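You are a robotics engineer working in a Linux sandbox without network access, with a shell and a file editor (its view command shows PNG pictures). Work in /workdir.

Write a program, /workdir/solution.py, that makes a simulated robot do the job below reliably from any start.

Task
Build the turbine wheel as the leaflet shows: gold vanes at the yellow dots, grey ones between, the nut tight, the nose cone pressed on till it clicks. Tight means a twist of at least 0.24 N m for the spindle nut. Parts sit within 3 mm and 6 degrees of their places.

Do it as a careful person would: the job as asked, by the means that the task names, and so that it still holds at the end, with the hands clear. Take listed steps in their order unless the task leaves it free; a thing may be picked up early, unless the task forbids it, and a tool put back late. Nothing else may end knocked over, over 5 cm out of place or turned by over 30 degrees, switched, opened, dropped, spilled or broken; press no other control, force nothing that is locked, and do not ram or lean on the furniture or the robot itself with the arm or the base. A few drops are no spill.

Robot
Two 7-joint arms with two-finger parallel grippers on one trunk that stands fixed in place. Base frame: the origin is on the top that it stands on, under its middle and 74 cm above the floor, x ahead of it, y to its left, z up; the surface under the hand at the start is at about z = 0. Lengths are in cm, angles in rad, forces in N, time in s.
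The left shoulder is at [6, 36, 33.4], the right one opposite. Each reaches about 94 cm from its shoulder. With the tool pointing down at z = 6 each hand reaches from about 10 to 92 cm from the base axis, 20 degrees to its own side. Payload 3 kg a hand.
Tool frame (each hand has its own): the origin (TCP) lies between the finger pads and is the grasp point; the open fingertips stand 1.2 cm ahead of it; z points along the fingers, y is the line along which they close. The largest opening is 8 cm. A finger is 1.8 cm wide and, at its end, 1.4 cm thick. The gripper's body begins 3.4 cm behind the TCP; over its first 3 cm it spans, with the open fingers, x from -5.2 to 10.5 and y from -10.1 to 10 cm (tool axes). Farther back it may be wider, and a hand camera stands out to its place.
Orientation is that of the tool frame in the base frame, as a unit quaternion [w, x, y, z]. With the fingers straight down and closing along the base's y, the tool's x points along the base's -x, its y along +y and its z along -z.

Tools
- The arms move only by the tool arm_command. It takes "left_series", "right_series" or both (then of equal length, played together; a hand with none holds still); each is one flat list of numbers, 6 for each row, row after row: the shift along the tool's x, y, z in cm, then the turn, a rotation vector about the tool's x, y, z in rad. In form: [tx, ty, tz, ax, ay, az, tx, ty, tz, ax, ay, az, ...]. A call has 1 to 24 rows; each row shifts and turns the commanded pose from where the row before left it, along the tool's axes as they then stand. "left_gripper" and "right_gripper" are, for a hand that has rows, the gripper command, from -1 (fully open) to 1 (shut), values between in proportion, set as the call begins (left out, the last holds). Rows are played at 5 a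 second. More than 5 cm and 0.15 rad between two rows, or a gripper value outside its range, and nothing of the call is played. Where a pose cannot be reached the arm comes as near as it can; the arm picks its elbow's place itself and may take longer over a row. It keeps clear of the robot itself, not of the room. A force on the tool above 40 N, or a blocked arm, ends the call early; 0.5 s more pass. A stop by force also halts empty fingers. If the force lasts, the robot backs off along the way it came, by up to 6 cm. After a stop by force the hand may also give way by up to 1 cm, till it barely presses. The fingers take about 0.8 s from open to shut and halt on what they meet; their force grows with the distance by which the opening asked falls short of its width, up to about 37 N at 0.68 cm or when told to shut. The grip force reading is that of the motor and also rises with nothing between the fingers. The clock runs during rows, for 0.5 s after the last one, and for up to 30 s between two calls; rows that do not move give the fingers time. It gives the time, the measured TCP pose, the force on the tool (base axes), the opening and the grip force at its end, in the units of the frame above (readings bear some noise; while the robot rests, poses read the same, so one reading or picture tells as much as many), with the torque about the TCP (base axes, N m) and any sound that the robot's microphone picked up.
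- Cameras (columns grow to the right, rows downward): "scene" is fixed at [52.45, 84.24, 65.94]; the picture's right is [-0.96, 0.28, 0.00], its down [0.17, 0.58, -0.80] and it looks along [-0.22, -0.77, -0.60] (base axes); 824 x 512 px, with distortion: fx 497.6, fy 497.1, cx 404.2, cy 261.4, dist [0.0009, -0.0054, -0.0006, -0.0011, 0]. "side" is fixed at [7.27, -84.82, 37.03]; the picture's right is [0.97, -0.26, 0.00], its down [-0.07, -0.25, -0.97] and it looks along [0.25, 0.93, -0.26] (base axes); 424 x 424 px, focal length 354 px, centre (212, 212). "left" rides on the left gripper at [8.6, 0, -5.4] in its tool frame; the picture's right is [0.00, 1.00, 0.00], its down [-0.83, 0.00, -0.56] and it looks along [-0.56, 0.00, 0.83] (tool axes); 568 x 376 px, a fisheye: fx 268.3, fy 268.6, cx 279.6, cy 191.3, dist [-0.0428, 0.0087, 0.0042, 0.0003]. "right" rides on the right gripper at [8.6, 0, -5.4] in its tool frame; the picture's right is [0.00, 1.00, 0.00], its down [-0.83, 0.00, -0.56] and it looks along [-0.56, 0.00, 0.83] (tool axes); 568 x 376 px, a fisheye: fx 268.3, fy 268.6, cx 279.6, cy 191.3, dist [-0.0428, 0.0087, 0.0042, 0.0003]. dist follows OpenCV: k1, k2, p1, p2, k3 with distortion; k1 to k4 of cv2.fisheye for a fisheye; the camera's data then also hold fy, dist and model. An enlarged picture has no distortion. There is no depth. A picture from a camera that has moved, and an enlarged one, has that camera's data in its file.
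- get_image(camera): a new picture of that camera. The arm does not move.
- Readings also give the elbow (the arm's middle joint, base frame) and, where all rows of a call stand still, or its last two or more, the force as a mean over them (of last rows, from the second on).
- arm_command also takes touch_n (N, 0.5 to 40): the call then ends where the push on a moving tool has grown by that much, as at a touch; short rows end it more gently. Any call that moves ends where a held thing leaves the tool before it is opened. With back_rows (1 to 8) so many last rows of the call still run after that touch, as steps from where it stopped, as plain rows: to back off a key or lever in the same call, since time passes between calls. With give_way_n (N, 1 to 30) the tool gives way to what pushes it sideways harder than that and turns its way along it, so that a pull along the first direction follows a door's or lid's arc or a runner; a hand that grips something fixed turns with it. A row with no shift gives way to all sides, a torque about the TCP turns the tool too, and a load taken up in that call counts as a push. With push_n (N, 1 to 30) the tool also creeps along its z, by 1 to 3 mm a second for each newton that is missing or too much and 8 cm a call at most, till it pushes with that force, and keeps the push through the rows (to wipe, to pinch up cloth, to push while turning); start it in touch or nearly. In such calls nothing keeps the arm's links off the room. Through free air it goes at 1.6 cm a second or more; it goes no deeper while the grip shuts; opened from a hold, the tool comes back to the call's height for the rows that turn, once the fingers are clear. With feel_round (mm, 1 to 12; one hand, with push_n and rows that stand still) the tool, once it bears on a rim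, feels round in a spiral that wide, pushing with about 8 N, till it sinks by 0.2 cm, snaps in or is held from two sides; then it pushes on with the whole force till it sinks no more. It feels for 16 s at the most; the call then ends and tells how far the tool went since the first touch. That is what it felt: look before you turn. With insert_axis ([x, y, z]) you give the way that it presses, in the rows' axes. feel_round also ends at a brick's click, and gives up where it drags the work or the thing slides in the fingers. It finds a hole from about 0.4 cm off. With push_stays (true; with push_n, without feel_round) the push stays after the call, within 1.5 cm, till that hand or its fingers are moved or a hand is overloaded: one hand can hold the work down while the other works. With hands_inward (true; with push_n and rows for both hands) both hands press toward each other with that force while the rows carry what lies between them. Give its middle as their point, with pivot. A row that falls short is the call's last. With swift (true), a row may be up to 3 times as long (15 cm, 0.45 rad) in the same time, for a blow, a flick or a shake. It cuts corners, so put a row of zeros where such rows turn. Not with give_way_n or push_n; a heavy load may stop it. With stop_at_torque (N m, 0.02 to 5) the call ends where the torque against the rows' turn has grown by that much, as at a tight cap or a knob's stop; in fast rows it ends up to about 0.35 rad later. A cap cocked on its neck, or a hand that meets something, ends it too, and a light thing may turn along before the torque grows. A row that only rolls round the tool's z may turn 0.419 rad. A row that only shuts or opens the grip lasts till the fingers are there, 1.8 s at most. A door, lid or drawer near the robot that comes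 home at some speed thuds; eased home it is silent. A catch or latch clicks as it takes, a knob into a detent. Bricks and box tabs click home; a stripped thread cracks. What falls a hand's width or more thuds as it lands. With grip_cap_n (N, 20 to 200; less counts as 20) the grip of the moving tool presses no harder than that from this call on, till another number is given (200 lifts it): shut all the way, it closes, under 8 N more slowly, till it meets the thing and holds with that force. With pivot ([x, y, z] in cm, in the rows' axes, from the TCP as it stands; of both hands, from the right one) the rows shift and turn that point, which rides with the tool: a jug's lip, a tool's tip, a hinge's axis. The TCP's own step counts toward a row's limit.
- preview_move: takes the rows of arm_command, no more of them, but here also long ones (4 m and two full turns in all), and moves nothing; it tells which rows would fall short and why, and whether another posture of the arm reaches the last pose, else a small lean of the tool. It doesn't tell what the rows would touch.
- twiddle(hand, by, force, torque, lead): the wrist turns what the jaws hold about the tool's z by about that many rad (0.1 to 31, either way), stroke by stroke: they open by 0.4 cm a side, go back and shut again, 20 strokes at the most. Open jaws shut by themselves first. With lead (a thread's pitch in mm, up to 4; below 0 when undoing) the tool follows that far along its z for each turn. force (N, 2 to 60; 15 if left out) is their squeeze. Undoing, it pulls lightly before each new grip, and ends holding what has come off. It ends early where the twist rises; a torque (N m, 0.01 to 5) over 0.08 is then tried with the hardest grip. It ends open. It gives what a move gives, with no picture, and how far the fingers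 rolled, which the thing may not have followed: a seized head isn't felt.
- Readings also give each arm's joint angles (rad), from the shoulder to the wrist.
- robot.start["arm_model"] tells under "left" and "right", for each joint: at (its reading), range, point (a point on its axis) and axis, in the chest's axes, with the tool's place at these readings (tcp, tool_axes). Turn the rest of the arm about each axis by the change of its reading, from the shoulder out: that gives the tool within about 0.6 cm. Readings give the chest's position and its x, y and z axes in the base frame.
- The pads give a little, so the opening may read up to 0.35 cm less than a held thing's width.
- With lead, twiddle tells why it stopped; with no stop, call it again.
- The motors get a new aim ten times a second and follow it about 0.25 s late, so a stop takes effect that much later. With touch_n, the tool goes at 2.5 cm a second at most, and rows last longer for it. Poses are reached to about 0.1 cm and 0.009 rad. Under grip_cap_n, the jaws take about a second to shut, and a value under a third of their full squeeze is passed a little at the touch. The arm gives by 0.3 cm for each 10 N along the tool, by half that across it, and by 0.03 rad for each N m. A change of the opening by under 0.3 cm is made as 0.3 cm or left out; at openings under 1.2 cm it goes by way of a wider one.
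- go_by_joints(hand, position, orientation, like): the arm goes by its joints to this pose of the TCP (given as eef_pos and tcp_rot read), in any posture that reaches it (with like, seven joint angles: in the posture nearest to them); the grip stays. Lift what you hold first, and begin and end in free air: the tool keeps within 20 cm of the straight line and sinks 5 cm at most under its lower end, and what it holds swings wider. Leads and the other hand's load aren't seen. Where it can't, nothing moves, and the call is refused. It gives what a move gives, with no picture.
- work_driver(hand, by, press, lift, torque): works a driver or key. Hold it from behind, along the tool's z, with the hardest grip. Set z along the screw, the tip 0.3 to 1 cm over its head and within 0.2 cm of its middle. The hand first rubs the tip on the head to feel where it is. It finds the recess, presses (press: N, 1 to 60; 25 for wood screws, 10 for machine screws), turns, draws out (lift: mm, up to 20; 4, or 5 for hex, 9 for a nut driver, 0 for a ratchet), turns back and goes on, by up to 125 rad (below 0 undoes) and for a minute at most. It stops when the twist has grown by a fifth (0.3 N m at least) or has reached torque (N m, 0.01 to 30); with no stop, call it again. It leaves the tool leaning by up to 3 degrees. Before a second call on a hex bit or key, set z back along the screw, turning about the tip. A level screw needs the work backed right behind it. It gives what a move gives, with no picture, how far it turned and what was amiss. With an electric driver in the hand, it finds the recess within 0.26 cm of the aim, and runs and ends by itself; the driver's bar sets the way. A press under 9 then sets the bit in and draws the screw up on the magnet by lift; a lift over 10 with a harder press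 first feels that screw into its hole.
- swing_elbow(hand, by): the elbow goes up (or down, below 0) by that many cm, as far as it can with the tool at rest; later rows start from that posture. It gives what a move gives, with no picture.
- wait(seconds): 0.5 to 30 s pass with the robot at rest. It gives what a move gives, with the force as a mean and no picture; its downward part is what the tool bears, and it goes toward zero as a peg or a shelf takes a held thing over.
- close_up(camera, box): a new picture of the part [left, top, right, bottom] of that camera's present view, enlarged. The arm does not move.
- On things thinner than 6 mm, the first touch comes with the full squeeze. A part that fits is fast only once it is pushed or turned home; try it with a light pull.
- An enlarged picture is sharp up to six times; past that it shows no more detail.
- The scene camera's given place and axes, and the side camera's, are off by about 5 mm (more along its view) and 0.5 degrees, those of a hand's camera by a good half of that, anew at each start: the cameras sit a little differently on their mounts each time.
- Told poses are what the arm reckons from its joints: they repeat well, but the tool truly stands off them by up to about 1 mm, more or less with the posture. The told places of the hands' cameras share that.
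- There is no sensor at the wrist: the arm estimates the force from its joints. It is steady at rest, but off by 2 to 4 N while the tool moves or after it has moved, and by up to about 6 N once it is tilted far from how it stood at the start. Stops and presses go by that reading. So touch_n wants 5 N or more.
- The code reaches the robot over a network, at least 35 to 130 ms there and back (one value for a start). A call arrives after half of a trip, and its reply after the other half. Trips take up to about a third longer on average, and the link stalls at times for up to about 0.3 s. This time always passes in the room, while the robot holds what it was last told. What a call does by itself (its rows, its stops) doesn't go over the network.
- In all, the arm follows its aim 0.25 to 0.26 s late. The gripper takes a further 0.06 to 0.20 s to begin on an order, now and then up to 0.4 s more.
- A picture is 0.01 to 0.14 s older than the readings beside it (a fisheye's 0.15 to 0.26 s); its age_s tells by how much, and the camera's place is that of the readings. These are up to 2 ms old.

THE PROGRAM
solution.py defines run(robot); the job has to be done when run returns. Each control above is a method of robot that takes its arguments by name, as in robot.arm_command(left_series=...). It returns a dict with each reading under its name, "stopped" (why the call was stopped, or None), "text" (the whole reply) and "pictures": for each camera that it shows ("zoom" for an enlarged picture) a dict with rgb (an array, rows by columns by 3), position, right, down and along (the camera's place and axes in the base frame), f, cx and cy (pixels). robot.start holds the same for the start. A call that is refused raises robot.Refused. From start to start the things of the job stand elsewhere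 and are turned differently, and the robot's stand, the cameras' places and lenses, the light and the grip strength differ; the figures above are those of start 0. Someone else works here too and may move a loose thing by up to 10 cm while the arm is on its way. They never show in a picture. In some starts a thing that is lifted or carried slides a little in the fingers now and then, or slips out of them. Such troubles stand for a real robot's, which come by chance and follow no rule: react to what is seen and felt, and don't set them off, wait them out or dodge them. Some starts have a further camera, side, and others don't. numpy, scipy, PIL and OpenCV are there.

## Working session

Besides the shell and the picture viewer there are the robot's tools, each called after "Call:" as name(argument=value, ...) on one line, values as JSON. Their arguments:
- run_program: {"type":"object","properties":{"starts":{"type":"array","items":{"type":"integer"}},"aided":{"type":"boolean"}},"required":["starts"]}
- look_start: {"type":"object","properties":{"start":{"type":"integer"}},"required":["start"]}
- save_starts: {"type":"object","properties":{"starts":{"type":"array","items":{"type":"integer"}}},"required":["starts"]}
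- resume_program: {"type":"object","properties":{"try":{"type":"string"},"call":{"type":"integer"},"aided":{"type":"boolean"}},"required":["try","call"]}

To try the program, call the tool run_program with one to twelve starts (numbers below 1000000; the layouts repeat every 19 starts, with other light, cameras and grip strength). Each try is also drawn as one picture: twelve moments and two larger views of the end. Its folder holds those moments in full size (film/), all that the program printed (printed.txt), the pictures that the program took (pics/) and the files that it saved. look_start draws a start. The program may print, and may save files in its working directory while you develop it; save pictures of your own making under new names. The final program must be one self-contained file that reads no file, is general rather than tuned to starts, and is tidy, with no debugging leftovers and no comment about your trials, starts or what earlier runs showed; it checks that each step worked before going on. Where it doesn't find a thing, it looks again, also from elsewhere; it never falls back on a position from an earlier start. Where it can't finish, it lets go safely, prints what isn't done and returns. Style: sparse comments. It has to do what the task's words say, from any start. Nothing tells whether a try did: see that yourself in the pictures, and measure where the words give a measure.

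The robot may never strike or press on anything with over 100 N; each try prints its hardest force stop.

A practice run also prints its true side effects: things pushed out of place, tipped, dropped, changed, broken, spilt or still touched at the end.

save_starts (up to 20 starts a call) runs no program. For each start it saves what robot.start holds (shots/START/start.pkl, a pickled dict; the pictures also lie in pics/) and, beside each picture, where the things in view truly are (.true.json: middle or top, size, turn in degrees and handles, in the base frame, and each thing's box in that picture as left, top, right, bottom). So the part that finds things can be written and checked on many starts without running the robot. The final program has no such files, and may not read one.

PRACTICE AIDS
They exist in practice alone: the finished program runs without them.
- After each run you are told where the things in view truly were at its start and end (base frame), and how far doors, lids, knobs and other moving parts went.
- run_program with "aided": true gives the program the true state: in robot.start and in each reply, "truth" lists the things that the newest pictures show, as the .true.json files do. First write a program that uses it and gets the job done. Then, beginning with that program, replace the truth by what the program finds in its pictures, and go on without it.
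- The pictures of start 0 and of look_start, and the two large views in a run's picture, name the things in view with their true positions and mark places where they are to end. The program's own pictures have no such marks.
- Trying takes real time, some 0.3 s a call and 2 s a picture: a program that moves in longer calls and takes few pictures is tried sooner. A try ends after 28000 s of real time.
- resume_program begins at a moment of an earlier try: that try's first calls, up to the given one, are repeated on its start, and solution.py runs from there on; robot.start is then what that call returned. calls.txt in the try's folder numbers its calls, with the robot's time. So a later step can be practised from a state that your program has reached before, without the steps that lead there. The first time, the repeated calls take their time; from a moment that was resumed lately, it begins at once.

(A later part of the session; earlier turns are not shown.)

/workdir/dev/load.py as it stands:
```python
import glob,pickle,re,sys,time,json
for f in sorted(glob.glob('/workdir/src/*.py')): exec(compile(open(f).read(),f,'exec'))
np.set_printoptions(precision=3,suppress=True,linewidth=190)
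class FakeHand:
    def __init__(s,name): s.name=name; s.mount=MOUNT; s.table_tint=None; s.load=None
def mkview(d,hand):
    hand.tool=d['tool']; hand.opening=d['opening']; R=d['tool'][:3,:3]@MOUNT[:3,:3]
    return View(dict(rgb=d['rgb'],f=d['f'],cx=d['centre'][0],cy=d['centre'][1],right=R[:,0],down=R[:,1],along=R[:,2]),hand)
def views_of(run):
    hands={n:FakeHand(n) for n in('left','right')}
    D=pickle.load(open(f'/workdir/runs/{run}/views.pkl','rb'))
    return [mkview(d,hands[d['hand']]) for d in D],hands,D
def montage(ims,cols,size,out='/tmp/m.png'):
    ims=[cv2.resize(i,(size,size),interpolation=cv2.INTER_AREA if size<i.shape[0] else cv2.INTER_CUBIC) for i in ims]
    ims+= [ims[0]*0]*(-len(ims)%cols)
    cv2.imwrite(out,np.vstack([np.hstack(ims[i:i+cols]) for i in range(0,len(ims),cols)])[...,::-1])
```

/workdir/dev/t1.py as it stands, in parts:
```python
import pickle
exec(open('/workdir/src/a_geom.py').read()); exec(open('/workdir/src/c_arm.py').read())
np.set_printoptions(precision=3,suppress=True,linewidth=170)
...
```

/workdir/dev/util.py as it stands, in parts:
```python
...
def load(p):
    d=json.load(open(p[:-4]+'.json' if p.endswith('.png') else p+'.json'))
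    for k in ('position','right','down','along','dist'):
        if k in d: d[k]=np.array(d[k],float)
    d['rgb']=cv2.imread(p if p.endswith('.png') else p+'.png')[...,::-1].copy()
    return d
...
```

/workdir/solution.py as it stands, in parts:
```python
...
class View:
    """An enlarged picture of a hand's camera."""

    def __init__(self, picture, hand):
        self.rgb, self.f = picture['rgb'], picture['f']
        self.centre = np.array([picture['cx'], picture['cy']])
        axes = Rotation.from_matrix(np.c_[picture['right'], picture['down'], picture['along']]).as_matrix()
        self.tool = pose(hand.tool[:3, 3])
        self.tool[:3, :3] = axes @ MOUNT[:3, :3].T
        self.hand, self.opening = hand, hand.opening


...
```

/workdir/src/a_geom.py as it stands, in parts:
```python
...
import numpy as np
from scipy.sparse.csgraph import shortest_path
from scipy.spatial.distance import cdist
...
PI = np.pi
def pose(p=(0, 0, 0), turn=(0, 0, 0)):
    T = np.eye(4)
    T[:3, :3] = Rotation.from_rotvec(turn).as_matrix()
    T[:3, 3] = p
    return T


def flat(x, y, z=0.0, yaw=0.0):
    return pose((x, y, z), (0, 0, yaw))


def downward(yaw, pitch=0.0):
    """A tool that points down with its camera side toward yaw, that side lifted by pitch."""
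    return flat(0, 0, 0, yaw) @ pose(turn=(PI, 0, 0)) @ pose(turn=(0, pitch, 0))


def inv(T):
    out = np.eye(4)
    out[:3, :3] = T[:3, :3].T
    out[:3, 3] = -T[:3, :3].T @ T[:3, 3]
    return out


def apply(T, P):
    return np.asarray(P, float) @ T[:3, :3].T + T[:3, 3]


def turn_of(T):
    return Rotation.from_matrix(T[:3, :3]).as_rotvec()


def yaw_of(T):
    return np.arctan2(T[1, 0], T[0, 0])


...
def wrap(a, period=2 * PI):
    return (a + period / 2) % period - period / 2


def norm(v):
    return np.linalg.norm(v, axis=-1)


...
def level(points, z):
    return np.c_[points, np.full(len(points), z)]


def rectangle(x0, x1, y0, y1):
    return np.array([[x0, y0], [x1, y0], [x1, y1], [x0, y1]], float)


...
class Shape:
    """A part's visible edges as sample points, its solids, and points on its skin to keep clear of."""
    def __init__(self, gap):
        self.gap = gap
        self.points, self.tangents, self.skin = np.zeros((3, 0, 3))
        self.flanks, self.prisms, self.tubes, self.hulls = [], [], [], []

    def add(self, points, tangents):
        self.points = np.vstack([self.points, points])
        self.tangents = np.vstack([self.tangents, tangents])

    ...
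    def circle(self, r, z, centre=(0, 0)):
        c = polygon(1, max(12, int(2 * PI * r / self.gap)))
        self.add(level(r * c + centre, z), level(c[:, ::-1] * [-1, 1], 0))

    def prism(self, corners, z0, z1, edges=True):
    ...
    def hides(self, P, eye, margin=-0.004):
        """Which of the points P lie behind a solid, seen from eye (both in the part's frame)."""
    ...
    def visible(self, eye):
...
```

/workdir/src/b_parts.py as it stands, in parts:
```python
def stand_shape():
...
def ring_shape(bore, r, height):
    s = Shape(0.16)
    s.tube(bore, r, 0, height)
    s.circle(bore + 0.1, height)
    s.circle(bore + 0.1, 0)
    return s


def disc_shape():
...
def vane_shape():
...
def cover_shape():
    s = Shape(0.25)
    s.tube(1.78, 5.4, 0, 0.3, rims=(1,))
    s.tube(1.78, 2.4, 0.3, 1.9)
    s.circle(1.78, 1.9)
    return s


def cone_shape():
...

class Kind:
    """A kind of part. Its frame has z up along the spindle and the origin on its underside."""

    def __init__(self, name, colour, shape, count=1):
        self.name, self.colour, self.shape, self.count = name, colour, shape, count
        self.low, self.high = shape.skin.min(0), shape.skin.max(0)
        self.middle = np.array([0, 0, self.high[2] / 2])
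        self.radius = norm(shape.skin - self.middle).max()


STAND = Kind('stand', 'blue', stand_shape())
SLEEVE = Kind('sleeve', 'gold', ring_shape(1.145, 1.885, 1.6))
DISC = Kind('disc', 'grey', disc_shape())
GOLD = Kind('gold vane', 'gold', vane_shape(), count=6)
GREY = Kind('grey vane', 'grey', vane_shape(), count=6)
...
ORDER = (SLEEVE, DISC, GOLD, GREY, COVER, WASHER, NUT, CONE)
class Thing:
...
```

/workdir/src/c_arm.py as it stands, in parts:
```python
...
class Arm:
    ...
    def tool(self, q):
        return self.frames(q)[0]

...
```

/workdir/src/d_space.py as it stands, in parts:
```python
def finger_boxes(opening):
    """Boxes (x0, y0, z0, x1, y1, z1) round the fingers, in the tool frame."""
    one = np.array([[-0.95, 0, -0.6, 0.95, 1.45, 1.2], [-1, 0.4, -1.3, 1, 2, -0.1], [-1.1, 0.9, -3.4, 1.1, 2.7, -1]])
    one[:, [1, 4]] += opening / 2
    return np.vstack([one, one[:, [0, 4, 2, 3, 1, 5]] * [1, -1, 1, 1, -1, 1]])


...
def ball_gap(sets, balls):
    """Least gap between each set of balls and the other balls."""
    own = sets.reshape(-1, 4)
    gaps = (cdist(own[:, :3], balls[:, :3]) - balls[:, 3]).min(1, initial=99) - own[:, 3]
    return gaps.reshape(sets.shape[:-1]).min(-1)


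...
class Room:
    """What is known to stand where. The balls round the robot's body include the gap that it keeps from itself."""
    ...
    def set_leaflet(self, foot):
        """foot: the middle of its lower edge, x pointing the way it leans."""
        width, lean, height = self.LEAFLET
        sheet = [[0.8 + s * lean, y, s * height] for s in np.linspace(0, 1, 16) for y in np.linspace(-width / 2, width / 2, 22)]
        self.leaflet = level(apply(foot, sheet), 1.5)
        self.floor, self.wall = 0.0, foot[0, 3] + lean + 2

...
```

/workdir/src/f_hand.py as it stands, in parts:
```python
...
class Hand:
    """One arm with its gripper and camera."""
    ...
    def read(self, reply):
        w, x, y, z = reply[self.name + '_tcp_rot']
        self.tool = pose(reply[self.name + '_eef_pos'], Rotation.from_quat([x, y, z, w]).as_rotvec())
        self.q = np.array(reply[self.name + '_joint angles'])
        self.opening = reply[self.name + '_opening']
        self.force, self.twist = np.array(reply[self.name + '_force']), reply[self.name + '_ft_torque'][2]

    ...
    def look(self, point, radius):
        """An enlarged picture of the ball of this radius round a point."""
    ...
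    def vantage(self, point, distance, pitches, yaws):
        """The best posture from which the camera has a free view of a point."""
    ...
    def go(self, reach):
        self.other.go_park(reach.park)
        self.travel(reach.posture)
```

View /tmp/m.png

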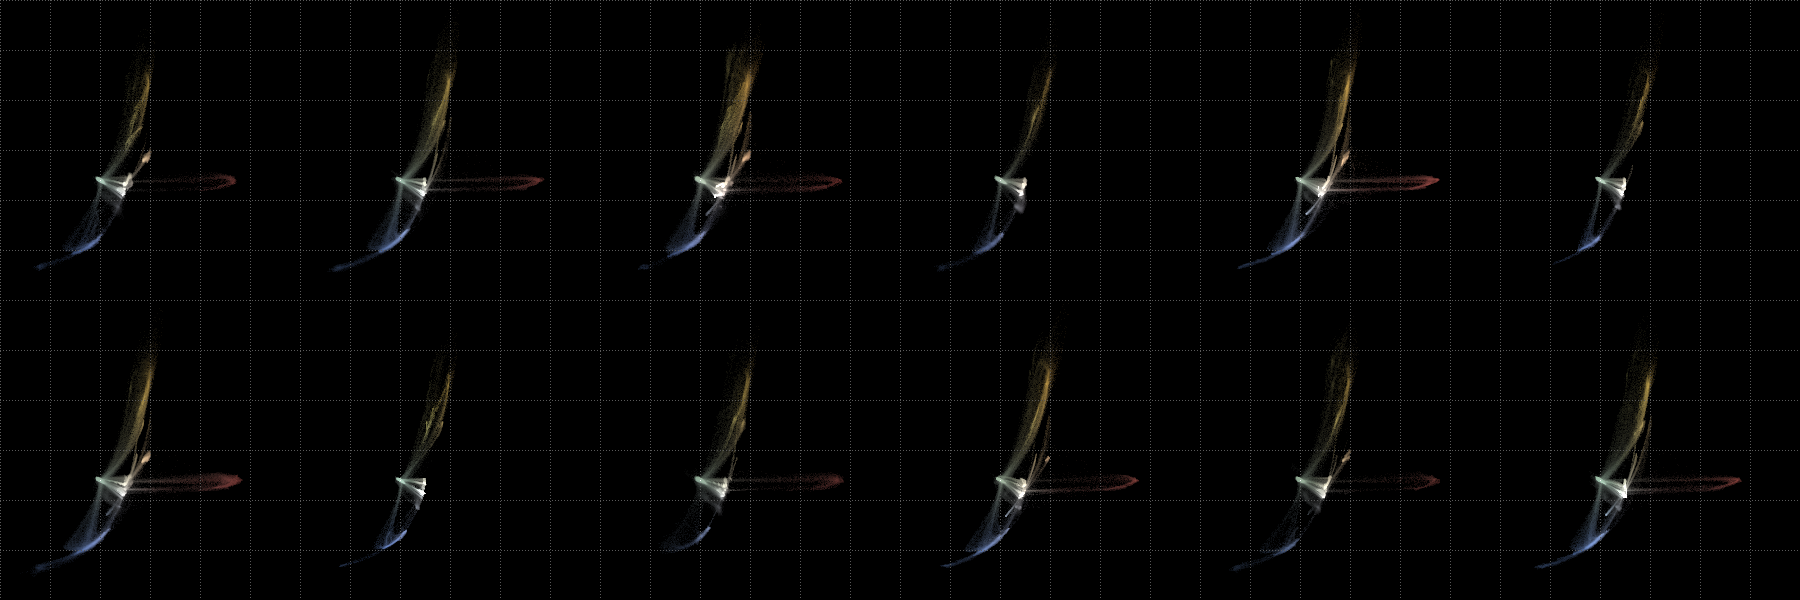

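```bash
cd /workdir && cat > src/e_vision.py <<'E'


MOUNT = pose((8.6, 0, -5.4))
MOUNT[:3, :3] = Rotation.from_matrix([[0, -0.8268, -0.5625], [1, 0, 0], [0, -0.5625, 0.8268]]).as_matrix()
FISHEYE_F, FISHEYE_CENTRE = 266.0, np.array([279.6, 191.3])
SIGHT = np.array([-np.sin(0.38), 0, np.cos(0.38)])
COLOURS = ('mat', 'red', 'gold', 'blue', 'grey')
Fit = namedtuple('Fit', 'place score weight')

# How far a part may be from where it is expected: shifts and turns in its own frame.
LYING = np.array([1, 1, 0.04, 0.004, 0.004, 0.5])
FREE = np.array([1, 1, 1, 0.1, 0.1, 0.1])


def offset(A, B):
    D = inv(A) @ B
    return np.r_[D[:3, 3], turn_of(D)]


def nudges(*axes):
    """All poses on a grid; each axis is (its index in an offset, span, step)."""
    values = [[0.0]] * 6
    for index, span, step in axes:
        values[index] = np.linspace(-span, span, 1 + 2 * int(round(span / step)))
    rows = np.array(list(product(*values)))
    T = np.tile(np.eye(4), (len(rows), 1, 1))
    T[:, :3, 3], T[:, :3, :3] = rows[:, :3], Rotation.from_rotvec(rows[:, 3:]).as_matrix()
    return T


class View:
    """An enlarged picture of a hand's camera."""

    def __init__(self, picture, hand):
        self.rgb, self.f = picture['rgb'], picture['f']
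        self.centre = np.array([picture['cx'], picture['cy']])
        axes = Rotation.from_matrix(np.c_[picture['right'], picture['down'], picture['along']]).as_matrix()
        self.tool = pose(hand.tool[:3, 3])
        self.tool[:3, :3] = axes @ MOUNT[:3, :3].T
        self.hand, self.opening = hand, hand.opening
        self.size = np.array(self.rgb.shape[1::-1])
        self.soft = cv2.GaussianBlur(16 * np.sqrt(self.rgb.astype(np.float32) + 8), (0, 0), 1.0)
        logs = np.log(cv2.GaussianBlur(self.rgb.astype(np.float32), (0, 0), 1.2) + 6)
        tint = logs[..., [0, 2]] - logs[..., 1:2]
        if hand.mat_tint is None:
            hand.mat_tint = np.median(tint[(tint[..., 0] < -0.08) & (tint[..., 1] < -0.05)], 0)
        red, blue = np.moveaxis(tint - hand.mat_tint, -1, 0)
        tests = [(abs(red) < 0.12) & (abs(blue) < 0.16), (red > 0.7) & (blue > -0.4), blue < -0.3,
                 (blue > 0.4) & (red < 0.2), (red > 0) & (blue > -0.16)]
        self.colour = np.select(tests, range(len(COLOURS)), len(COLOURS)).astype(np.uint8)
        self.fingers = Shape(1)
        for x0, y0, z0, x1, y1, z1 in finger_boxes(self.opening):
            self.fingers.prism(rectangle(x0, x1, y0, y1), z0, z1, edges=False)

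    @property
    def camera(self):
        return self.tool @ self.hand.mount

    def project(self, P):
        Q = apply(inv(self.camera), P)
        return self.centre + self.f * Q[..., :2] / np.maximum(Q[..., 2:], 0.1)

    def shows(self, pixels, margin=0):
        return ((pixels >= margin) & (pixels <= self.size - 1 - margin)).all(-1)

    def lookup(self, pixels):
        u, v = np.moveaxis(np.clip(pixels.round(), 0, self.size - 1).astype(int), -1, 0)
        return v, u

    def has(self, colour, P):
        pixels = self.project(P)
        return self.shows(pixels) & (self.colour[self.lookup(pixels)] == COLOURS.index(colour))

    def clear(self, P, screens=()):
        """Which points are in the picture, with neither the fingers nor these things in front of them."""
        keep = self.shows(self.project(P), 6)
        for shape, place in [(self.fingers, self.tool)] + [(t.kind.shape, t.place) for t in screens]:
            keep &= ~shape.hides(apply(inv(place), P), apply(inv(place), self.camera[:3, 3]), 0.02)
        return keep

    def exposed(self, shape, place, screens):
        P, tangents = shape.visible(apply(inv(place), self.camera[:3, 3]))
        keep = self.clear(apply(place, P), screens)
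        return P[keep], tangents[keep]

    def edges_near(self, P, tangents, reach):
        """For each point of a model's edge, the picture's edge across from it, its normal and its strength."""
        pixels = self.project(P)
        t = self.project(P + 0.01 * tangents) - pixels
        t /= norm(t)[:, None] + 1e-9
        n, steps = t[:, ::-1] * [-1, 1], np.arange(-reach - 2, reach + 3)
        grid = pixels[:, None, None] + steps[:, None, None] * n[:, None, None] + np.linspace(-3, 3, 5)[:, None] * t[:, None, None]
        grid = grid.astype(np.float32).reshape(len(P), -1, 2)
        profile = cv2.remap(self.soft, grid, None, cv2.INTER_LINEAR, borderMode=cv2.BORDER_REPLICATE)
        profile = profile.reshape(len(P), len(steps), 5, 3).mean(2)
        slope = norm(profile[:, 2:] - profile[:, :-2]) / 2
        before, peak, after = slope[:, :-2], slope[:, 1:-1], slope[:, 2:]
        merit = np.where((peak >= after) & (peak > before), np.sqrt(peak), 0) * np.exp(-(steps[2:-2] / reach) ** 2)
        best = np.arange(len(P)), merit.argmax(1)
        a, b, c = before[best], peak[best], after[best]
        across = steps[2:-2][best[1]] + np.clip(0.5 * (a - c) / np.minimum(a - 2 * b + c, -1e-6), -1, 1)
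        return pixels + across[:, None] * n, n, np.clip((b - 1.5) / 4, 0, 1) * (merit[best] > 0)

    def edge_maps(self, reach):
        """For eight directions, how near each pixel is to an edge that runs that way."""
        gx, gy = (cv2.Sobel(self.soft, -1, dx, 1 - dx, scale=1 / 8) for dx in (1, 0))
        xx, yy, xy = (gx * gx).sum(2), (gy * gy).sum(2), (gx * gy).sum(2)
        strength, angle = np.clip((np.sqrt(xx + yy) - 2) / 4, 0, 1), np.arctan2(2 * xy, xx - yy) + np.float32(PI)
        kernel = cv2.getStructuringElement(cv2.MORPH_ELLIPSE, (2 * reach - 1,) * 2)
        maps = [strength * np.maximum(np.cos(angle - k * np.float32(PI / 4)), 0) ** 2 for k in range(8)]
        return np.array([cv2.GaussianBlur(cv2.dilate(m, kernel), (0, 0), reach / 2) for m in maps])

    def fit(self, shape, guess, spread, screens=(), start=None, reaches=(6, 4, 3)):
        """Moves a shape till its edges lie on the picture's. The score is the share of edges found."""
        T = guess if start is None else start
        for reach in reaches:
            P, tangents = self.exposed(shape, T, screens)
            if len(P) < 20:
                return Fit(T, 0.0, np.zeros((6, 6)))
            target, n, strength = self.edges_near(apply(T, P), tangents @ T[:3, :3].T, reach)
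            for _ in range(6):
                M = inv(self.camera) @ T
                Q = apply(M, P)
                miss = ((self.centre + self.f * Q[:, :2] / Q[:, 2:] - target) * n).sum(1)
                pull = np.c_[n, -(n * Q[:, :2]).sum(1) / Q[:, 2]] * self.f / Q[:, 2:] @ M[:3, :3]
                J = np.c_[pull, np.cross(P, pull)]
                w = 0.25 * strength / (1 + (miss / max(0.8, reach / 4)) ** 2)
                weight = J.T @ (J * w[:, None])
                step = -np.linalg.solve(weight + np.diag(spread ** -2), J.T @ (w * miss) + offset(guess, T) / spread ** 2)
                T = T @ pose(step[:3], step[3:])
        tolerance = max(1.0, 0.03 * self.f / Q[:, 2].mean())
        return Fit(T, np.mean(strength * np.exp(-0.5 * (miss / tolerance) ** 2)), weight)

    def locate(self, shape, guess, moves, spread, screens=()):
        """Tries a shape at all these moves from the guess, and fits the likeliest."""
        P, tangents = self.exposed(shape, guess, screens)
        if len(P) < 20:
            return Fit(guess, 0.0, np.zeros((6, 6)))
        some = np.random.default_rng(0).permutation(len(P))[:160]
        places = guess @ moves
        pixels, ahead = (self.project(p[some] @ places[:, :3, :3].transpose(0, 2, 1) + places[:, None, :3, 3])
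                         for p in (P, P + 0.01 * tangents))
        way = np.round(np.arctan2(*np.moveaxis(ahead - pixels, -1, 0)[::-1]) * 8 / PI).astype(int) % 8
        reach = max(2, round(0.08 * self.f / norm(guess[:3, 3] - self.camera[:3, 3])))
        merit = (self.edge_maps(reach)[(way, *self.lookup(pixels))] * self.shows(pixels)).mean(1)
        fits = []
        for _ in range(3):
            k = merit.argmax()
            fits.append(self.fit(shape, guess, spread, screens, places[k], (2 * reach + 2, reach + 2, 4, 3)))
            merit[norm(pixels - pixels[k]).mean(1) < 2.5 * reach] = -1
        return max(fits, key=lambda fit: fit.score)

    def share(self, colour, thing, screens=()):
        """The share of a thing's outline that shows this colour."""
        eye = apply(inv(thing.place), self.camera[:3, 3])
        P = thing.kind.body
        P = apply(thing.place, P[thing.kind.shape.hides(P + (P - eye) * 0.5, eye, -0.06)])
        P = P[self.clear(P, screens)]
        return self.has(colour, P).mean() if len(P) > 5 else 0.0

    def plan(self, z, scale=6, half=30):
        """The colours on a level plane, seen from above, and the grid of their places."""
        eye, ahead = self.camera[:3, 3], self.camera[:3, :3] @ np.r_[self.size / 2 - self.centre, self.f]
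        middle = np.round(eye + ahead * (z - eye[2]) / ahead[2])
        steps = np.arange(-half * scale, half * scale + 1) / scale
        grid = np.stack([*np.meshgrid(middle[0] + steps, middle[1] + steps), np.full((len(steps),) * 2, z)], -1)
        pixels = self.project(grid)
        return np.where(self.shows(pixels), self.colour[self.lookup(pixels)], 255), grid


def outline(kind, yaw, scale=6):
    """Weights that average over a part's outline from above, and over a band round it."""
    half = int((kind.radius + 1.5) * scale)
    grid = np.stack(np.meshgrid(*[np.arange(-half, half + 1) / scale] * 2), -1).reshape(-1, 2)
    inside = kind.shape.hides(apply(flat(0, 0, 0, -yaw), level(grid, -1)), np.array([0, 0, 1e4])).reshape(2 * half + 1, -1)
    apart = cv2.distanceTransform(np.uint8(~binary_fill_holes(inside)), cv2.DIST_L2, 3) / scale
    band = (apart > 0.6) & (apart < 1.2)
    return inside / inside.sum(), band / band.sum()


def detect(view, kinds):
    """The parts of these kinds that stand on the mat in a view from above, each with its score."""
    colours, grid = view.plan(1.1)
    mat, found = np.float32(colours == 0), []
    for kind in kinds:
        own = np.float32(colours == COLOURS.index(kind.colour))
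        yaws = np.arange(36) * PI / 18 if kind.shape is VANE else [0.0]
        merits = []
        for yaw in yaws:
            inside, band = kind.outlines.get(yaw) or kind.outlines.setdefault(yaw, outline(kind, yaw))
            merits.append(cv2.filter2D(own, -1, inside) + 0.7 * cv2.filter2D(mat, -1, band) - 0.7)
        merit, way = np.max(merits, 0), np.argmax(merits, 0)
        for _ in range(kind.count + 4):
            at = np.unravel_index(merit.argmax(), merit.shape)
            if merit[at] < 0.6:
                break
            fits = [view.fit(kind.shape, flat(*grid[at][:2], 0, yaws[way[at]] + turn), LYING, reaches=(7, 5, 3, 2))
                    for turn in kind.turns]
            fit = max(fits, key=lambda f: f.score)
            found.append((fit.score, merit[at], Thing(kind, fit.place)))
            merit[norm(grid - grid[at]) < 0.9 * kind.radius] = 0
    return found
E
python3 - <<'E'
import re
p='/workdir/src/a_geom.py'; s=open(p).read()
s=s.replace("from scipy.sparse.csgraph","from scipy.ndimage import binary_fill_holes\nfrom scipy.optimize import least_squares\nfrom scipy.sparse.csgraph")
s=s.replace("self.flanks, self.prisms, self.tubes, self.hulls = [], [], [], []","self.flanks, self.prisms, self.tubes = [], [], []")
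s=re.sub(r"        self\.hulls\.append\(.*\n","",s)
open(p,'w').write(s)
p='/workdir/src/b_parts.py'; s=open(p).read()
s=re.sub(r"    s\.hulls\.append\(.*\n","",s)
s=s.replace("""    def __init__(self, name, colour, shape, count=1):
        self.name, self.colour, self.shape, self.count = name, colour, shape, count
""","""    def __init__(self, name, colour, shape, count=1, turns=(0,)):
        self.name, self.colour, self.shape, self.count, self.turns = name, colour, shape, count, turns
        self.outlines = {}
""")
s=s.replace("""        self.radius = norm(shape.skin - self.middle).max()
""","""        self.radius = norm(shape.skin - self.middle).max()
        self.body = np.random.default_rng(0).uniform(self.low, self.high, (600, 3))
""")
s=s.replace("STAND = Kind('stand', 'blue', stand_shape())","VANE = vane_shape()\nSTAND = Kind('stand', 'blue', stand_shape(), turns=np.arange(12) * PI / 18)")
s=s.replace("disc_shape())\nGOLD","disc_shape(), turns=np.arange(8) * PI / 24)\nGOLD")
s=s.replace("vane_shape(), count=6)","VANE, count=6, turns=(0, PI))")
open(p,'w').write(s)
E
sed -i 's/table_tint/mat_tint/' src/f_hand.py dev/load.py
cat >> dev/load.py <<'E'
def draw(v,thing,im=None,screens=(),col=(255,0,0),sc=1):
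    im=np.ascontiguousarray(v.rgb.copy()) if im is None else im
    P,_=v.exposed(thing.kind.shape,thing.place,screens)
    for u in v.project(apply(thing.place,P)):
        u=(u+0.5)*sc-0.5
        cv2.circle(im,(int(u[0]*16),int(u[1]*16)),14,col,-1,cv2.LINE_AA,4)
    return im
L=pickle.load(open('/workdir/dev/layouts.pkl','rb'))
def truth(s):
    return json.load(open(f'/workdir/shots/{s%19}/pics/000_scene.true.json'))['things']
E
cat > /tmp/d.py <<'E'
exec(open('/workdir/dev/load.py').read())
print(type(L), L[0] if isinstance(L,list) else list(L.items())[0])
V,H,D=views_of('022_start7')
for i,v in enumerate(V):
    t=time.time(); F=detect(v,(STAND,)+ORDER); print('view',i,round(time.time()-t,2))
    for sc,m,t in sorted(F,key=lambda f:-f[0]): print('   ',t.kind.name,t.middle[:2],round(np.degrees(yaw_of(t.place))),round(sc,2),round(m,2))
E
python3 /tmp/d.py | cut -c1-600 | head -120
```

```text
<class 'dict'> (0, {'stand': array([39. ,  1.5]), 'things': [{'name': 'brass sleeve', 'centre': [45.7, 44.4, 0.8], 'size': [3.8, 3.8, 1.6], 'yaw': -49.0, 'tilt': 0, 'foot_top_z': [0.0, 1.6], 'box': [354, 444, 381, 474]}, {'name': 'turbine disc', 'centre': [47.7, 18.6, 2.1], 'size': [11.2, 11.2, 4.1], 'yaw': 90.0, 'tilt': 0, 'foot_top_z': [0.0, 4.1], 'box': [292, 312, 354, 364]}, {'name': 'gold turbine vane', 'centre': [23.7, 4.4, 1.1], 'size': [5.5, 2.6, 2.2], 'yaw': 67.0, 'tilt': 0, 'foot_top_z': [0.0, 2.2], 'box': [417, 256, 429, 280]}, {'name': 'grey turbine vane', 'centre': [24.1, 18.2, 1.
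view 0 2.17
    gold vane [ 21.909 -10.526] -76 0.82 0.96
    gold vane [ 39.542 -15.986] -72 0.74 0.99
    gold vane [30.984 24.336] 74 0.72 0.92
    stand [27.615  0.444] 3 0.68 0.93
    grey vane [23.809 13.348] 60 0.63 0.77
    grey vane [ 32.267 -13.141] -52 0.61 0.96
    grey vane [ 45.01  -24.208] 81 0.36 0.62
    grey vane [49.107 12.408] 79 0.35 0.62
    grey vane [51.398 14.659] 14 0.3 0.63
    washer [14.715  1.593] 7 0.26 0.62
    washer [13.998 -3.539] 0 0.2 0.63
    washer [15.314 -2.315] -1 0.19 0.61
    nut [12.246 -4.216] -5 0.18 0.64
    grey vane [13.163 -4.554] 15 0.17 0.62
    grey vane [15.762 -3.296] 49 0.17 0.62
    grey vane [16.837 -0.731] -82 0.15 0.62
view 1 1.79
    nose cone [27.996 34.142] 0 0.93 0.99
    disc [46.722 33.303] 12 0.82 0.94
    gold vane [19.435 27.217] 74 0.68 0.93
    gold vane [30.631 24.347] 74 0.65 0.97
    grey vane [23.256 13.121] 60 0.51 0.9
    grey vane [45.663 37.499] 20 0.5 0.62
    grey vane [42.888 35.007] -116 0.48 0.61
    grey vane [46.783 28.953] -171 0.48 0.62
    grey vane [50.836 31.838] 65 0.46 0.61
    cover plate [46.484 33.106] -1 0.44 0.96
    grey vane [42.551 32.111] 109 0.44 0.62
    grey vane [48.874 12.171] 77 0.4 0.66
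    grey vane [50.056 36.69 ] -37 0.39 0.6
    nut [49.72  13.481] -4 0.37 0.63
    washer [50.11  12.994] -3 0.3 0.61
    grey vane [50.834 13.957] -5 0.3 0.67
view 2 2.37
    nose cone [28.239 34.074] 0 0.89 0.98
    gold vane [19.696 27.163] 73 0.77 0.98
    cover plate [12.184 -0.846] 0 0.76 0.91
    gold vane [30.883 24.324] 75 0.74 0.98
    stand [27.568  0.319] 115 0.73 0.62
    gold vane [11.694 19.187] 97 0.72 0.97
    sleeve [ 8.614 11.648] 2 0.7 1.0
    grey vane [ 3.549 23.264] 131 0.67 0.93
    grey vane [16.253 13.071] 89 0.66 0.94
    grey vane [23.813 13.257] 59 0.65 0.97
    grey vane [ 4.679 28.445] 167 0.39 0.63
    nut [3.602 0.989] -5 0.32 0.66
    nut [41.85  33.095] -4 0.3 0.64
    washer [3.105 1.225] -7 0.27 0.64
    grey vane [14.895  2.371] -58 0.27 0.62
    washer [14.136  2.044] 1 0.26 0.61
    disc [12.421 -0.904] 1 0.25 0.8
    washer [10.989  2.406] 3 0.25 0.62
    grey vane [41.907 32.915] -89 0.24 0.88
    washer [9.59  1.149] -1 0.24 0.64
    washer [15.07  0.99] -4 0.24 0.63
    nut [15.438 -2.217] -2 0.24 0.64
    nut [ 8.675 -0.863] 0 0.22 0.65
    nut [15.652 -1.257] -15 0.19 0.62
    grey vane [3.944 2.295] 102 0.18 0.66
    grey vane [ 7.984 28.886] -131 0.15 0.62
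    grey vane [ 8.276 -0.01 ] -99 0.14 0.62
    grey vane [1.103 4.271] -17 0.13 0.62
view 3 1.24
    nose cone [27.714 34.   ] -1 0.95 0.92
    grey vane [45.988 37.727] -168 0.32 0.61
    grey vane [43.126 36.57 ] 53 0.29 0.62
view 4 1.35
    nose cone [27.622 33.728] -4 0.99 0.71
    gold vane [19.076 26.79 ] 74 0.84 0.92
    nut [ 5.571 44.126] 1 0.47 0.6
    grey vane [-5.186 42.479] -156 0.31 0.61
    grey vane [ 4.538 44.529] -166 0.25 0.62
    grey vane [10.976 38.345] 114 0.25 0.61
    grey vane [ 6.711 43.859] -50 0.22 0.62
    grey vane [11.16  35.657] 90 0.2 0.6
    grey vane [-7.317 41.005] -108 0.2 0.62
view 5 1.53
    gold vane [ 39.258 -16.652] -72 0.85 0.97
    nut [ 39.322 -35.9  ] 2 0.81 1.0
    grey vane [ 31.846 -13.918] -54 0.78 0.93
    washer [ 23.358 -42.575] 4 0.74 0.98
    grey vane [ 20.779 -25.079] -91 0.69 0.98
    washer [ 39.373 -35.848] -14 0.47 0.73
    grey vane [ 44.547 -24.984] 89 0.41 0.68
    grey vane [ 59.07  -28.379] 171 0.38 0.63
    grey vane [ 46.022 -27.168] 170 0.37 0.67
    nut [ 45.19  -26.123] -4 0.32 0.66
    nut [ 23.519 -42.372] 9 0.3 1.0
    washer [ 45.648 -25.687] 4 0.27 0.63
view 6 2.1
    gold vane [ 39.447 -15.996] -71 0.84 0.74
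    gold vane [  4.303 -12.543] -70 0.82 0.99
    washer [ 23.466 -41.938] 9 0.77 0.96
    cover plate [12.109 -0.839] 2 0.75 0.9
    stand [27.483  0.371] 117 0.75 0.84
    grey vane [ 10.583 -14.64 ] -73 0.74 0.94
    grey vane [ 20.958 -24.457] -90 0.71 0.92
    nut [ 39.386 -35.201] -2 0.7 0.73
    grey vane [ 31.947 -13.297] -56 0.63 0.85
    gold vane [ 21.804 -10.559] -76 0.63 0.97
    grey vane [  4.379 -27.597] -168 0.43 0.63
    nut [ 3.525 -0.02 ] -3 0.28 0.66
    nut [ 23.388 -41.587] 7 0.27 1.0
    nut [15.417  0.394] -1 0.25 0.65
    washer [ 3.007 -0.464] 7 0.25 0.65
    disc [12.16  -1.053] 51 0.24 0.8
    nut [ 8.66 -1.29] -2 0.23 0.65
    washer [15.224 -2.043] 1 0.21 0.64
    washer [10.049 -3.407] -1 0.2 0.63
    grey vane [ -6.908 -31.071] 56 0.2 0.62
    washer [14.    -3.742] 3 0.2 0.62
    grey vane [  7.574 -28.464] -45 0.17 0.62
    grey vane [ 3.333 -0.908] 67 0.16 0.66
    grey vane [ 8.603 -1.584] -74 0.15 0.62
    grey vane [ 1.077 -3.685] 9 0.14 0.62
    grey vane [10.433  1.935] 4 0.12 0.62
view 7 1.27
    washer [ 23.627 -42.56 ] -4 0.86 0.96
```

```bash
cd /workdir && python3 - <<'E'
p='src/b_parts.py'; s=open(p).read()
s=s[:s.index('class Kind:')]+'''Grip = namedtuple('Grip', 'tool width')
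LEANS = (0, 0.3, -0.3, 0.55, -0.5, 0.75, 0.9)


def grip(x, z, width, yaw=0.0, pitch=0.0):
    """The tool's pose in a part's frame, with the fingertips kept off the table."""
    z = max(z, 1.2 * np.cos(pitch) + 0.95 * abs(np.sin(pitch)) + 0.17)
    return Grip(pose((x, 0, z)) @ downward(yaw, pitch), width)


class Kind:
    """A kind of part. Its frame has z up along the spindle and the origin on its underside.

    seats are its places in the frame of its host, spins the turns that leave it looking the same,
    grips the holds to build with and spare_grips those that only serve to move it.
    """

    def __init__(self, name, colour, shape, host=None, seats=(), grips=(), spare_grips=(), spins=12, turns=(0,)):
        self.name, self.colour, self.shape, self.host, self.seats = name, colour, shape, host, seats
        self.grips, self.spare_grips, self.turns = grips, spare_grips, turns
        self.spins = [flat(0, 0, 0, 2 * PI * k / spins) for k in range(spins)]
        self.low, self.high = shape.skin.min(0), shape.skin.max(0)
        self.middle = np.array([0, 0, self.high[2] / 2])
        self.radius = norm(shape.skin - self.middle).max()
        self.body = np.random.default_rng(0).uniform(self.low, self.high, (600, 3))
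        self.outlines = {}


def round_kind(name, colour, shape, host, seat, height, width, **more):
    grips = [grip(0, height, width, pitch=pitch) for pitch in LEANS]
    return Kind(name, colour, shape, host, [seat], grips[:1], grips, **more)


def vane_kind(colour, first):
    seats = [flat(0, 0, 0, k * PI / 6) @ pose((6.85, 0, 0.3)) for k in range(first, 12, 2)]
    grips = [grip(2.85, 2.0, 2.6, pitch=pitch) for pitch in (0, -0.2, 0.2)]
    holds = [(2.6, 1.4, 2.6, 0), (-1.4, 1.4, 2.3, 0), (0, 1.4, 5.5, PI / 2)]
    spare = [grip(x, z, width, yaw + turn, pitch) for pitch in LEANS for x, z, width, yaw in holds for turn in (0, PI)]
    return Kind(colour + ' vane', colour, VANE, DISC, seats, grips, spare, spins=1, turns=(0, PI))


VANE = vane_shape()
STAND = Kind('stand', 'blue', stand_shape(), turns=np.arange(12) * PI / 18)
SLEEVE = round_kind('sleeve', 'gold', ring_shape(1.145, 1.885, 1.6), STAND, flat(0, 0, 4.0), 1.6, 3.8)
DISC = round_kind('disc', 'grey', disc_shape(), STAND, flat(0, 0, 5.6, PI / 6), 4.2, 3.4,
                  spins=6, turns=np.arange(8) * PI / 24)
GOLD, GREY = vane_kind('gold', 0), vane_kind('grey', 1)
COVER = round_kind('cover plate', 'grey', cover_shape(), DISC, flat(0, 0, 2.53), 1.8, 4.8)
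WASHER = round_kind('washer', 'grey', ring_shape(0.64, 2.2, 0.9), STAND, flat(0, 0, 10.0), 1.35, 4.4)
NUT = round_kind('nut', 'grey', ring_shape(0.63, 1.78, 1.42), STAND, flat(0, 0, 10.9), 1.35, 3.6)
CONE = round_kind('nose cone', 'red', cone_shape(), STAND, flat(0, 0, 12.4), 1.35, 3.6)
ORDER = (SLEEVE, DISC, GOLD, GREY, COVER, WASHER, NUT, CONE)

SPINDLE_TIP, PITCH_MM, TIGHT = 13.6, 1.75, 0.24
# The lowest height of the TCP at which a part is let go: the palm, the cover and the thread set the limits.
LET_GO = {SLEEVE: 10.5, DISC: 10.5, COVER: 10.5, WASHER: 11.5, NUT: 13.35, CONE: 14.0}
# A vane hangs outward in its slot till the cover is clamped on it.
DROOP = pose((-1.25, 0, 0)) @ pose(turn=(0, 0.09, 0)) @ pose((1.25, 0, 0))


class Thing:
    def __init__(self, kind, place):
        self.kind, self.place = kind, place

    @property
    def middle(self):
        return apply(self.place, self.kind.middle)
'''
open(p,'w').write(s)

p='src/e_vision.py'; s=open(p).read()
s=s[:s.index('def detect(')]+'''def detect(view, kinds):
    """The parts of these kinds that stand on the mat in a view from above."""
    colours, grid = view.plan(1.1)
    mat, found = np.float32(colours == 0), []
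    for kind in kinds:
        own = np.float32(colours == COLOURS.index(kind.colour))
        yaws = np.arange(36) * PI / 18 if kind.shape is VANE else [0.0]
        merits = []
        for yaw in yaws:
            inside, band = kind.outlines.get(yaw) or kind.outlines.setdefault(yaw, outline(kind, yaw))
            merits.append(cv2.filter2D(own, -1, inside) + 0.7 * cv2.filter2D(mat, -1, band) - 0.7)
        merit, way = np.max(merits, 0), np.argmax(merits, 0)
        for _ in range(len(kind.seats) + 4):
            at = np.unravel_index(merit.argmax(), merit.shape)
            if merit[at] < 0.66:
                break
            guesses = [flat(*grid[at][:2], 0, yaws[way[at]] + turn) for turn in kind.turns]
            fit = max((view.fit(kind.shape, g, LYING, reaches=(7, 5, 3, 2)) for g in guesses), key=lambda f: f.score)
            if fit.score > 0.42 and fit.score + merit[at] > 1.25:
                found.append((fit.score + merit[at] + 0.1 * kind.radius, Thing(kind, fit.place)))
            merit[norm(grid - grid[at]) < 0.9 * kind.radius] = 0
    kept = []
    for _, thing in sorted(found, key=lambda f: -f[0]):
        kept += [] if any(overlap(thing, other) for other in kept) else [thing]
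    return kept


def overlap(a, b):
    reach = max(min(-a.kind.low[0], a.kind.high[1]), min(-b.kind.low[0], b.kind.high[1]))
    return norm((a.middle - b.middle)[:2]) < reach + 0.4
'''
open(p,'w').write(s)
E
cat > src/g_bench.py <<'E'


class GiveUp(Exception):
    """The job cannot be finished."""


SURVEY = [(42, 0), (42, 30), (42, -30), (16, -22), (16, 22), (36, -56), (12, -56), (36, 58), (12, 56), (16, 0)]
ROUND = np.arange(12) * PI / 6


class Bench:
    """The two hands, and what they have seen of the table."""

    def __init__(self, robot):
        self.hands = [Hand(name, robot) for name in ('left', 'right')]
        self.room = Room([hand.arm.shoulder for hand in self.hands])
        for hand, other in zip(self.hands, self.hands[::-1]):
            hand.room, hand.other = self.room, other
        self.cells = np.stack(np.meshgrid(np.arange(-20, 91.0), np.arange(-90, 91.0), [0.0]), -1)[:, :, 0]
        self.mat = np.zeros(self.cells.shape[:2], np.float32)
        self.random = np.random.default_rng(1)

    def view_of(self, point, distance, radius, pitches, yaws=ROUND, hands=None):
        """Takes a hand's camera to where it sees a point; None if there is no such place."""
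        for pitch in pitches:
            found = filter(None, (hand.vantage(point, distance, [pitch], yaws) for hand in hands or self.hands))
            for reach in sorted(found, key=lambda r: r.cost + 0.3 * (r.hand.park is not None)):
                try:
                    reach.hand.go(reach)
                except Setback:
                    continue
                return reach.hand.look(point, radius)
        return None

    def overhead(self, spot, hands=None):
        """A view from above. The mat's map gets 1 where it has shown and -1 where something else has."""
        view = self.view_of(np.array([*spot[:2], 0.0]), 46, 23, (0.38, 0.15, 0.6, -0.1, 0.8), hands=hands)
        if view:
            self.mat[view.shows(view.project(self.cells), 25) & (self.mat == 0)] = -1
            self.mat[view.has('mat', self.cells)] = 1
        return view

    def spots(self):
        """Places to look down on: all over the table, then all over again from other angles."""
        return SURVEY + [np.add(spot, self.random.uniform(-11, 11, 2)) for spot in SURVEY]

    def find_leaflet(self):
        """Its foot is a straight edge of its width, with mat in front of it and at both ends."""
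        half, best = Room.LEAFLET[0] / 2, (2.0, None)
        grid = level(np.stack(np.meshgrid(*[np.arange(-28, 29.0)] * 2), -1).reshape(-1, 2), 0)
        for yaw in np.arange(-0.6, 0.61, 0.03):
            x, y = apply(flat(0, 0, 0, -yaw), grid)[:, :2].T.reshape(2, 57, 57)
            front, under = (abs(x + 1.5) < 1.5) & (abs(y) < half), (abs(x - 2.5) < 2.5) & (abs(y) < half)
            ends, beyond = under & (abs(y) > half - 3), (abs(x - 2.5) < 2.5) & (abs(abs(y) - half - 1.5) < 1.5)
            kernel = sum(k * m / m.sum() for k, m in ((1, front), (-0.5, under), (-0.5, ends), (1, beyond)))
            merit = cv2.filter2D(self.mat, -1, kernel, borderType=cv2.BORDER_CONSTANT)
            if merit.max() > best[0]:
                best = merit.max(), flat(*self.cells.reshape(-1, 3)[merit.argmax()], yaw)
        return best[1]

    def find_fixtures(self):
        views, stands = [], []
        for spot in self.spots():
            view = self.overhead(spot)
            if view:
                views.append(view)
                stands = stands or detect(view, [STAND])
            foot = self.find_leaflet() if len(views) >= 3 else None
            if stands and foot is not None:
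                self.room.built.append(stands[0])
                self.room.set_leaflet(foot)
                return views
        raise GiveUp('the stand or the leaflet is not to be seen')

    def calibrate(self):
        """Finds how each camera sits on its hand, and the stand's exact place, from views all round it."""
        stand, sightings = self.room.built[0], []
        point = apply(stand.place, (0, 0, 5))
        moves = nudges((0, 0.9, 0.15), (1, 0.9, 0.15), (2, 0.6, 0.3), (5, 0.06, 0.06))
        for i, hand in enumerate(self.hands):
            for k in range(8):
                if sum(j == i for j, *_ in sightings) == 4:
                    break
                yaws = k * PI / 2 + (k > 3) * PI / 4 + np.array([0, 0.3, -0.3])
                view = self.view_of(point, 21, 9, [(0.05, 0.4), (0.4, 0.05)][k % 2], yaws, [hand])
                fit = view and view.locate(STAND.shape, stand.place, moves, FREE)
                if fit and fit.score > 0.45:
                    doubt = np.linalg.inv(fit.weight) + np.diag(np.repeat([0.04, 0.001], 3) ** 2)
                    sightings.append((i, view.tool, inv(view.camera) @ fit.place, np.linalg.inv(np.linalg.cholesky(doubt))))
            if sum(j == i for j, *_ in sightings) < 2:
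                raise GiveUp(f'the {hand.name} camera gets no good view of the stand')

        def misses(x):
            mounts, place = [MOUNT @ pose(m[:3], m[3:]) for m in x[3:].reshape(2, 6)], flat(x[0], x[1], 0, x[2])
            return np.concatenate([scale @ offset(seen, inv(tool @ mounts[i]) @ place) for i, tool, seen, scale in sightings]
                                  + [x[3:] / np.tile(np.repeat([0.3, 0.006], 3), 2)])

        x = least_squares(misses, np.r_[stand.place[:2, 3], yaw_of(stand.place), np.zeros(12)], loss='soft_l1', f_scale=2).x
        stand.place = flat(x[0], x[1], 0, x[2])
        for hand, m in zip(self.hands, x[3:].reshape(2, 6)):
            hand.mount = MOUNT @ pose(m[:3], m[3:])

    def note(self, view):
        """Brings the list of loose parts up to date with a view from above."""
        room = self.room
        seen = [t for t in detect(view, ORDER) if ball_gap(level([t.middle], 0), room.body) > -2
                and norm(t.middle - room.built[0].middle * [1, 1, 0]) > 6.5]
        room.loose = seen + [t for t in room.loose if view.share('mat', t) < 0.6 and not any(overlap(t, s) for s in seen)]

    def lacking(self, kinds):
        things = self.room.loose + self.room.built + [hand.load for hand in self.hands if hand.load]
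        return [kind for kind in kinds if sum(t.kind is kind for t in things) < len(kind.seats)]

    def search(self, kinds, spots):
        for spot in spots:
            if not self.lacking(kinds):
                break
            view = self.overhead(spot)
            if view:
                self.note(view)

    def survey(self):
        views = self.find_fixtures()
        self.calibrate()
        for view in views:
            self.note(view)
        self.search(ORDER, self.spots()[len(views):])
E
cat > /tmp/d.py <<'E'
exec(open('/workdir/dev/load.py').read())
for s in (0,3,7,8,11,13):
    V,H,D=views_of(f'022_start{s}')
    b=Bench.__new__(Bench); b.cells=np.stack(np.meshgrid(np.arange(-20, 91.0), np.arange(-90, 91.0), [0.0]), -1)[:, :, 0]; b.mat=np.zeros(b.cells.shape[:2],np.float32)
    b.room=Room([(6,36,33),(6,-36,33)]); b.hands=list(H.values())
    for i in (0,1,5):
        view=V[i]
        b.mat[view.shows(view.project(b.cells), 25) & (b.mat == 0)] = -1
        b.mat[view.has('mat', b.cells)] = 1
    foot=b.find_leaflet(); st=detect(V[0],[STAND]) or detect(V[1],[STAND]); b.room.built=st
    t=time.time()
    for v in V: b.note(v)
    print(s,'foot',foot[:2,3],np.degrees(yaw_of(foot)).round(1),'stand',st[0].place[:2,3],np.degrees(yaw_of(st[0].place)).round(1),'n',len(b.room.loose),'lack',[k.name for k in b.lacking(ORDER)],round(time.time()-t,1))
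    e=[]
    for tr in truth(s):
        t=min(b.room.loose,key=lambda t:norm(t.middle[:2]-tr['centre'][:2]))
        d=norm(t.middle[:2]-tr['centre'][:2]); a=np.degrees(wrap(yaw_of(t.place)-np.radians(tr['yaw']),2*PI/len(t.kind.spins))) if len(t.kind.spins)<12 else 0
        if d>0.9 or abs(a)>4 or t.kind.name.split()[0] not in tr['name']: print('   ',tr['name'],t.kind.name,d,a)
E
python3 /tmp/d.py
```

```text
0 foot [58.  1.] 1.7 stand [37.1   -0.098] 2.5 n 18 lack [] 15.2
    grey turbine vane grey vane 0.1620938098907921 -5.6169518565830545
3 foot [59. -1.] 0.0 stand [37.145  0.471] 59.7 n 15 lack ['grey vane', 'washer', 'nut'] 14.8
    grey turbine vane grey vane 6.046088596563568 -15.103518911650754
    thick washer gold vane 12.135825324318489 43.17090608569924
7 foot [46. -6.] -6.9 stand [27.604  0.434] 2.9 n 18 lack [] 14.7
8 foot [52. -3.] -1.7 stand [32.38 -4.73] -3.0 n 16 lack ['grey vane'] 14.7
    grey turbine vane gold vane 7.541227513575532 42.2037443581891
    grey turbine vane gold vane 8.267956073582369 13.203744358189095
11 foot [50. 25.] 5.2 stand [32.407 25.012] 61.3 n 18 lack [] 14.1
13 foot [48.  2.] -8.6 stand [32.489  4.97 ] 2.5 n 17 lack ['nut'] 14.8
```

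```bash
cd /workdir && cat > /tmp/d.py <<'E'
exec(open('/workdir/dev/load.py').read())
ims=[]
pal=np.array([[40,120,60],[255,0,0],[255,200,0],[0,0,255],[200,200,200],[255,0,255]],np.uint8)
for s in (3,8,13):
    V,H,D=views_of(f'022_start{s}')
    g=np.stack(np.meshgrid(np.arange(75,-75,-0.25),np.arange(85,-10,-0.25))[::-1],-1); G=np.dstack([g,np.full(g.shape[:2],1.0)])
    im=np.zeros(g.shape[:2]+(3,),np.uint8); cl=im.copy(); best=np.full(g.shape[:2],1e9)
    for v,d in zip(V,D):
        px=v.project(G); dist=norm(G[...,:2]-d['aim'][:2])+1e3*(v.colour[v.lookup(px)]!=0)*0; m=v.shows(px)&(dist<best); best[m]=dist[m]
        im[m]=v.rgb[v.lookup(px)][m]; cl[m]=pal[v.colour[v.lookup(px)]][m]
    ims.append(np.vstack([im,cl]))
cv2.imwrite('/tmp/m.png',np.hstack(ims)[...,::-1])
E
python3 /tmp/d.py
```

```text
(no output)
```

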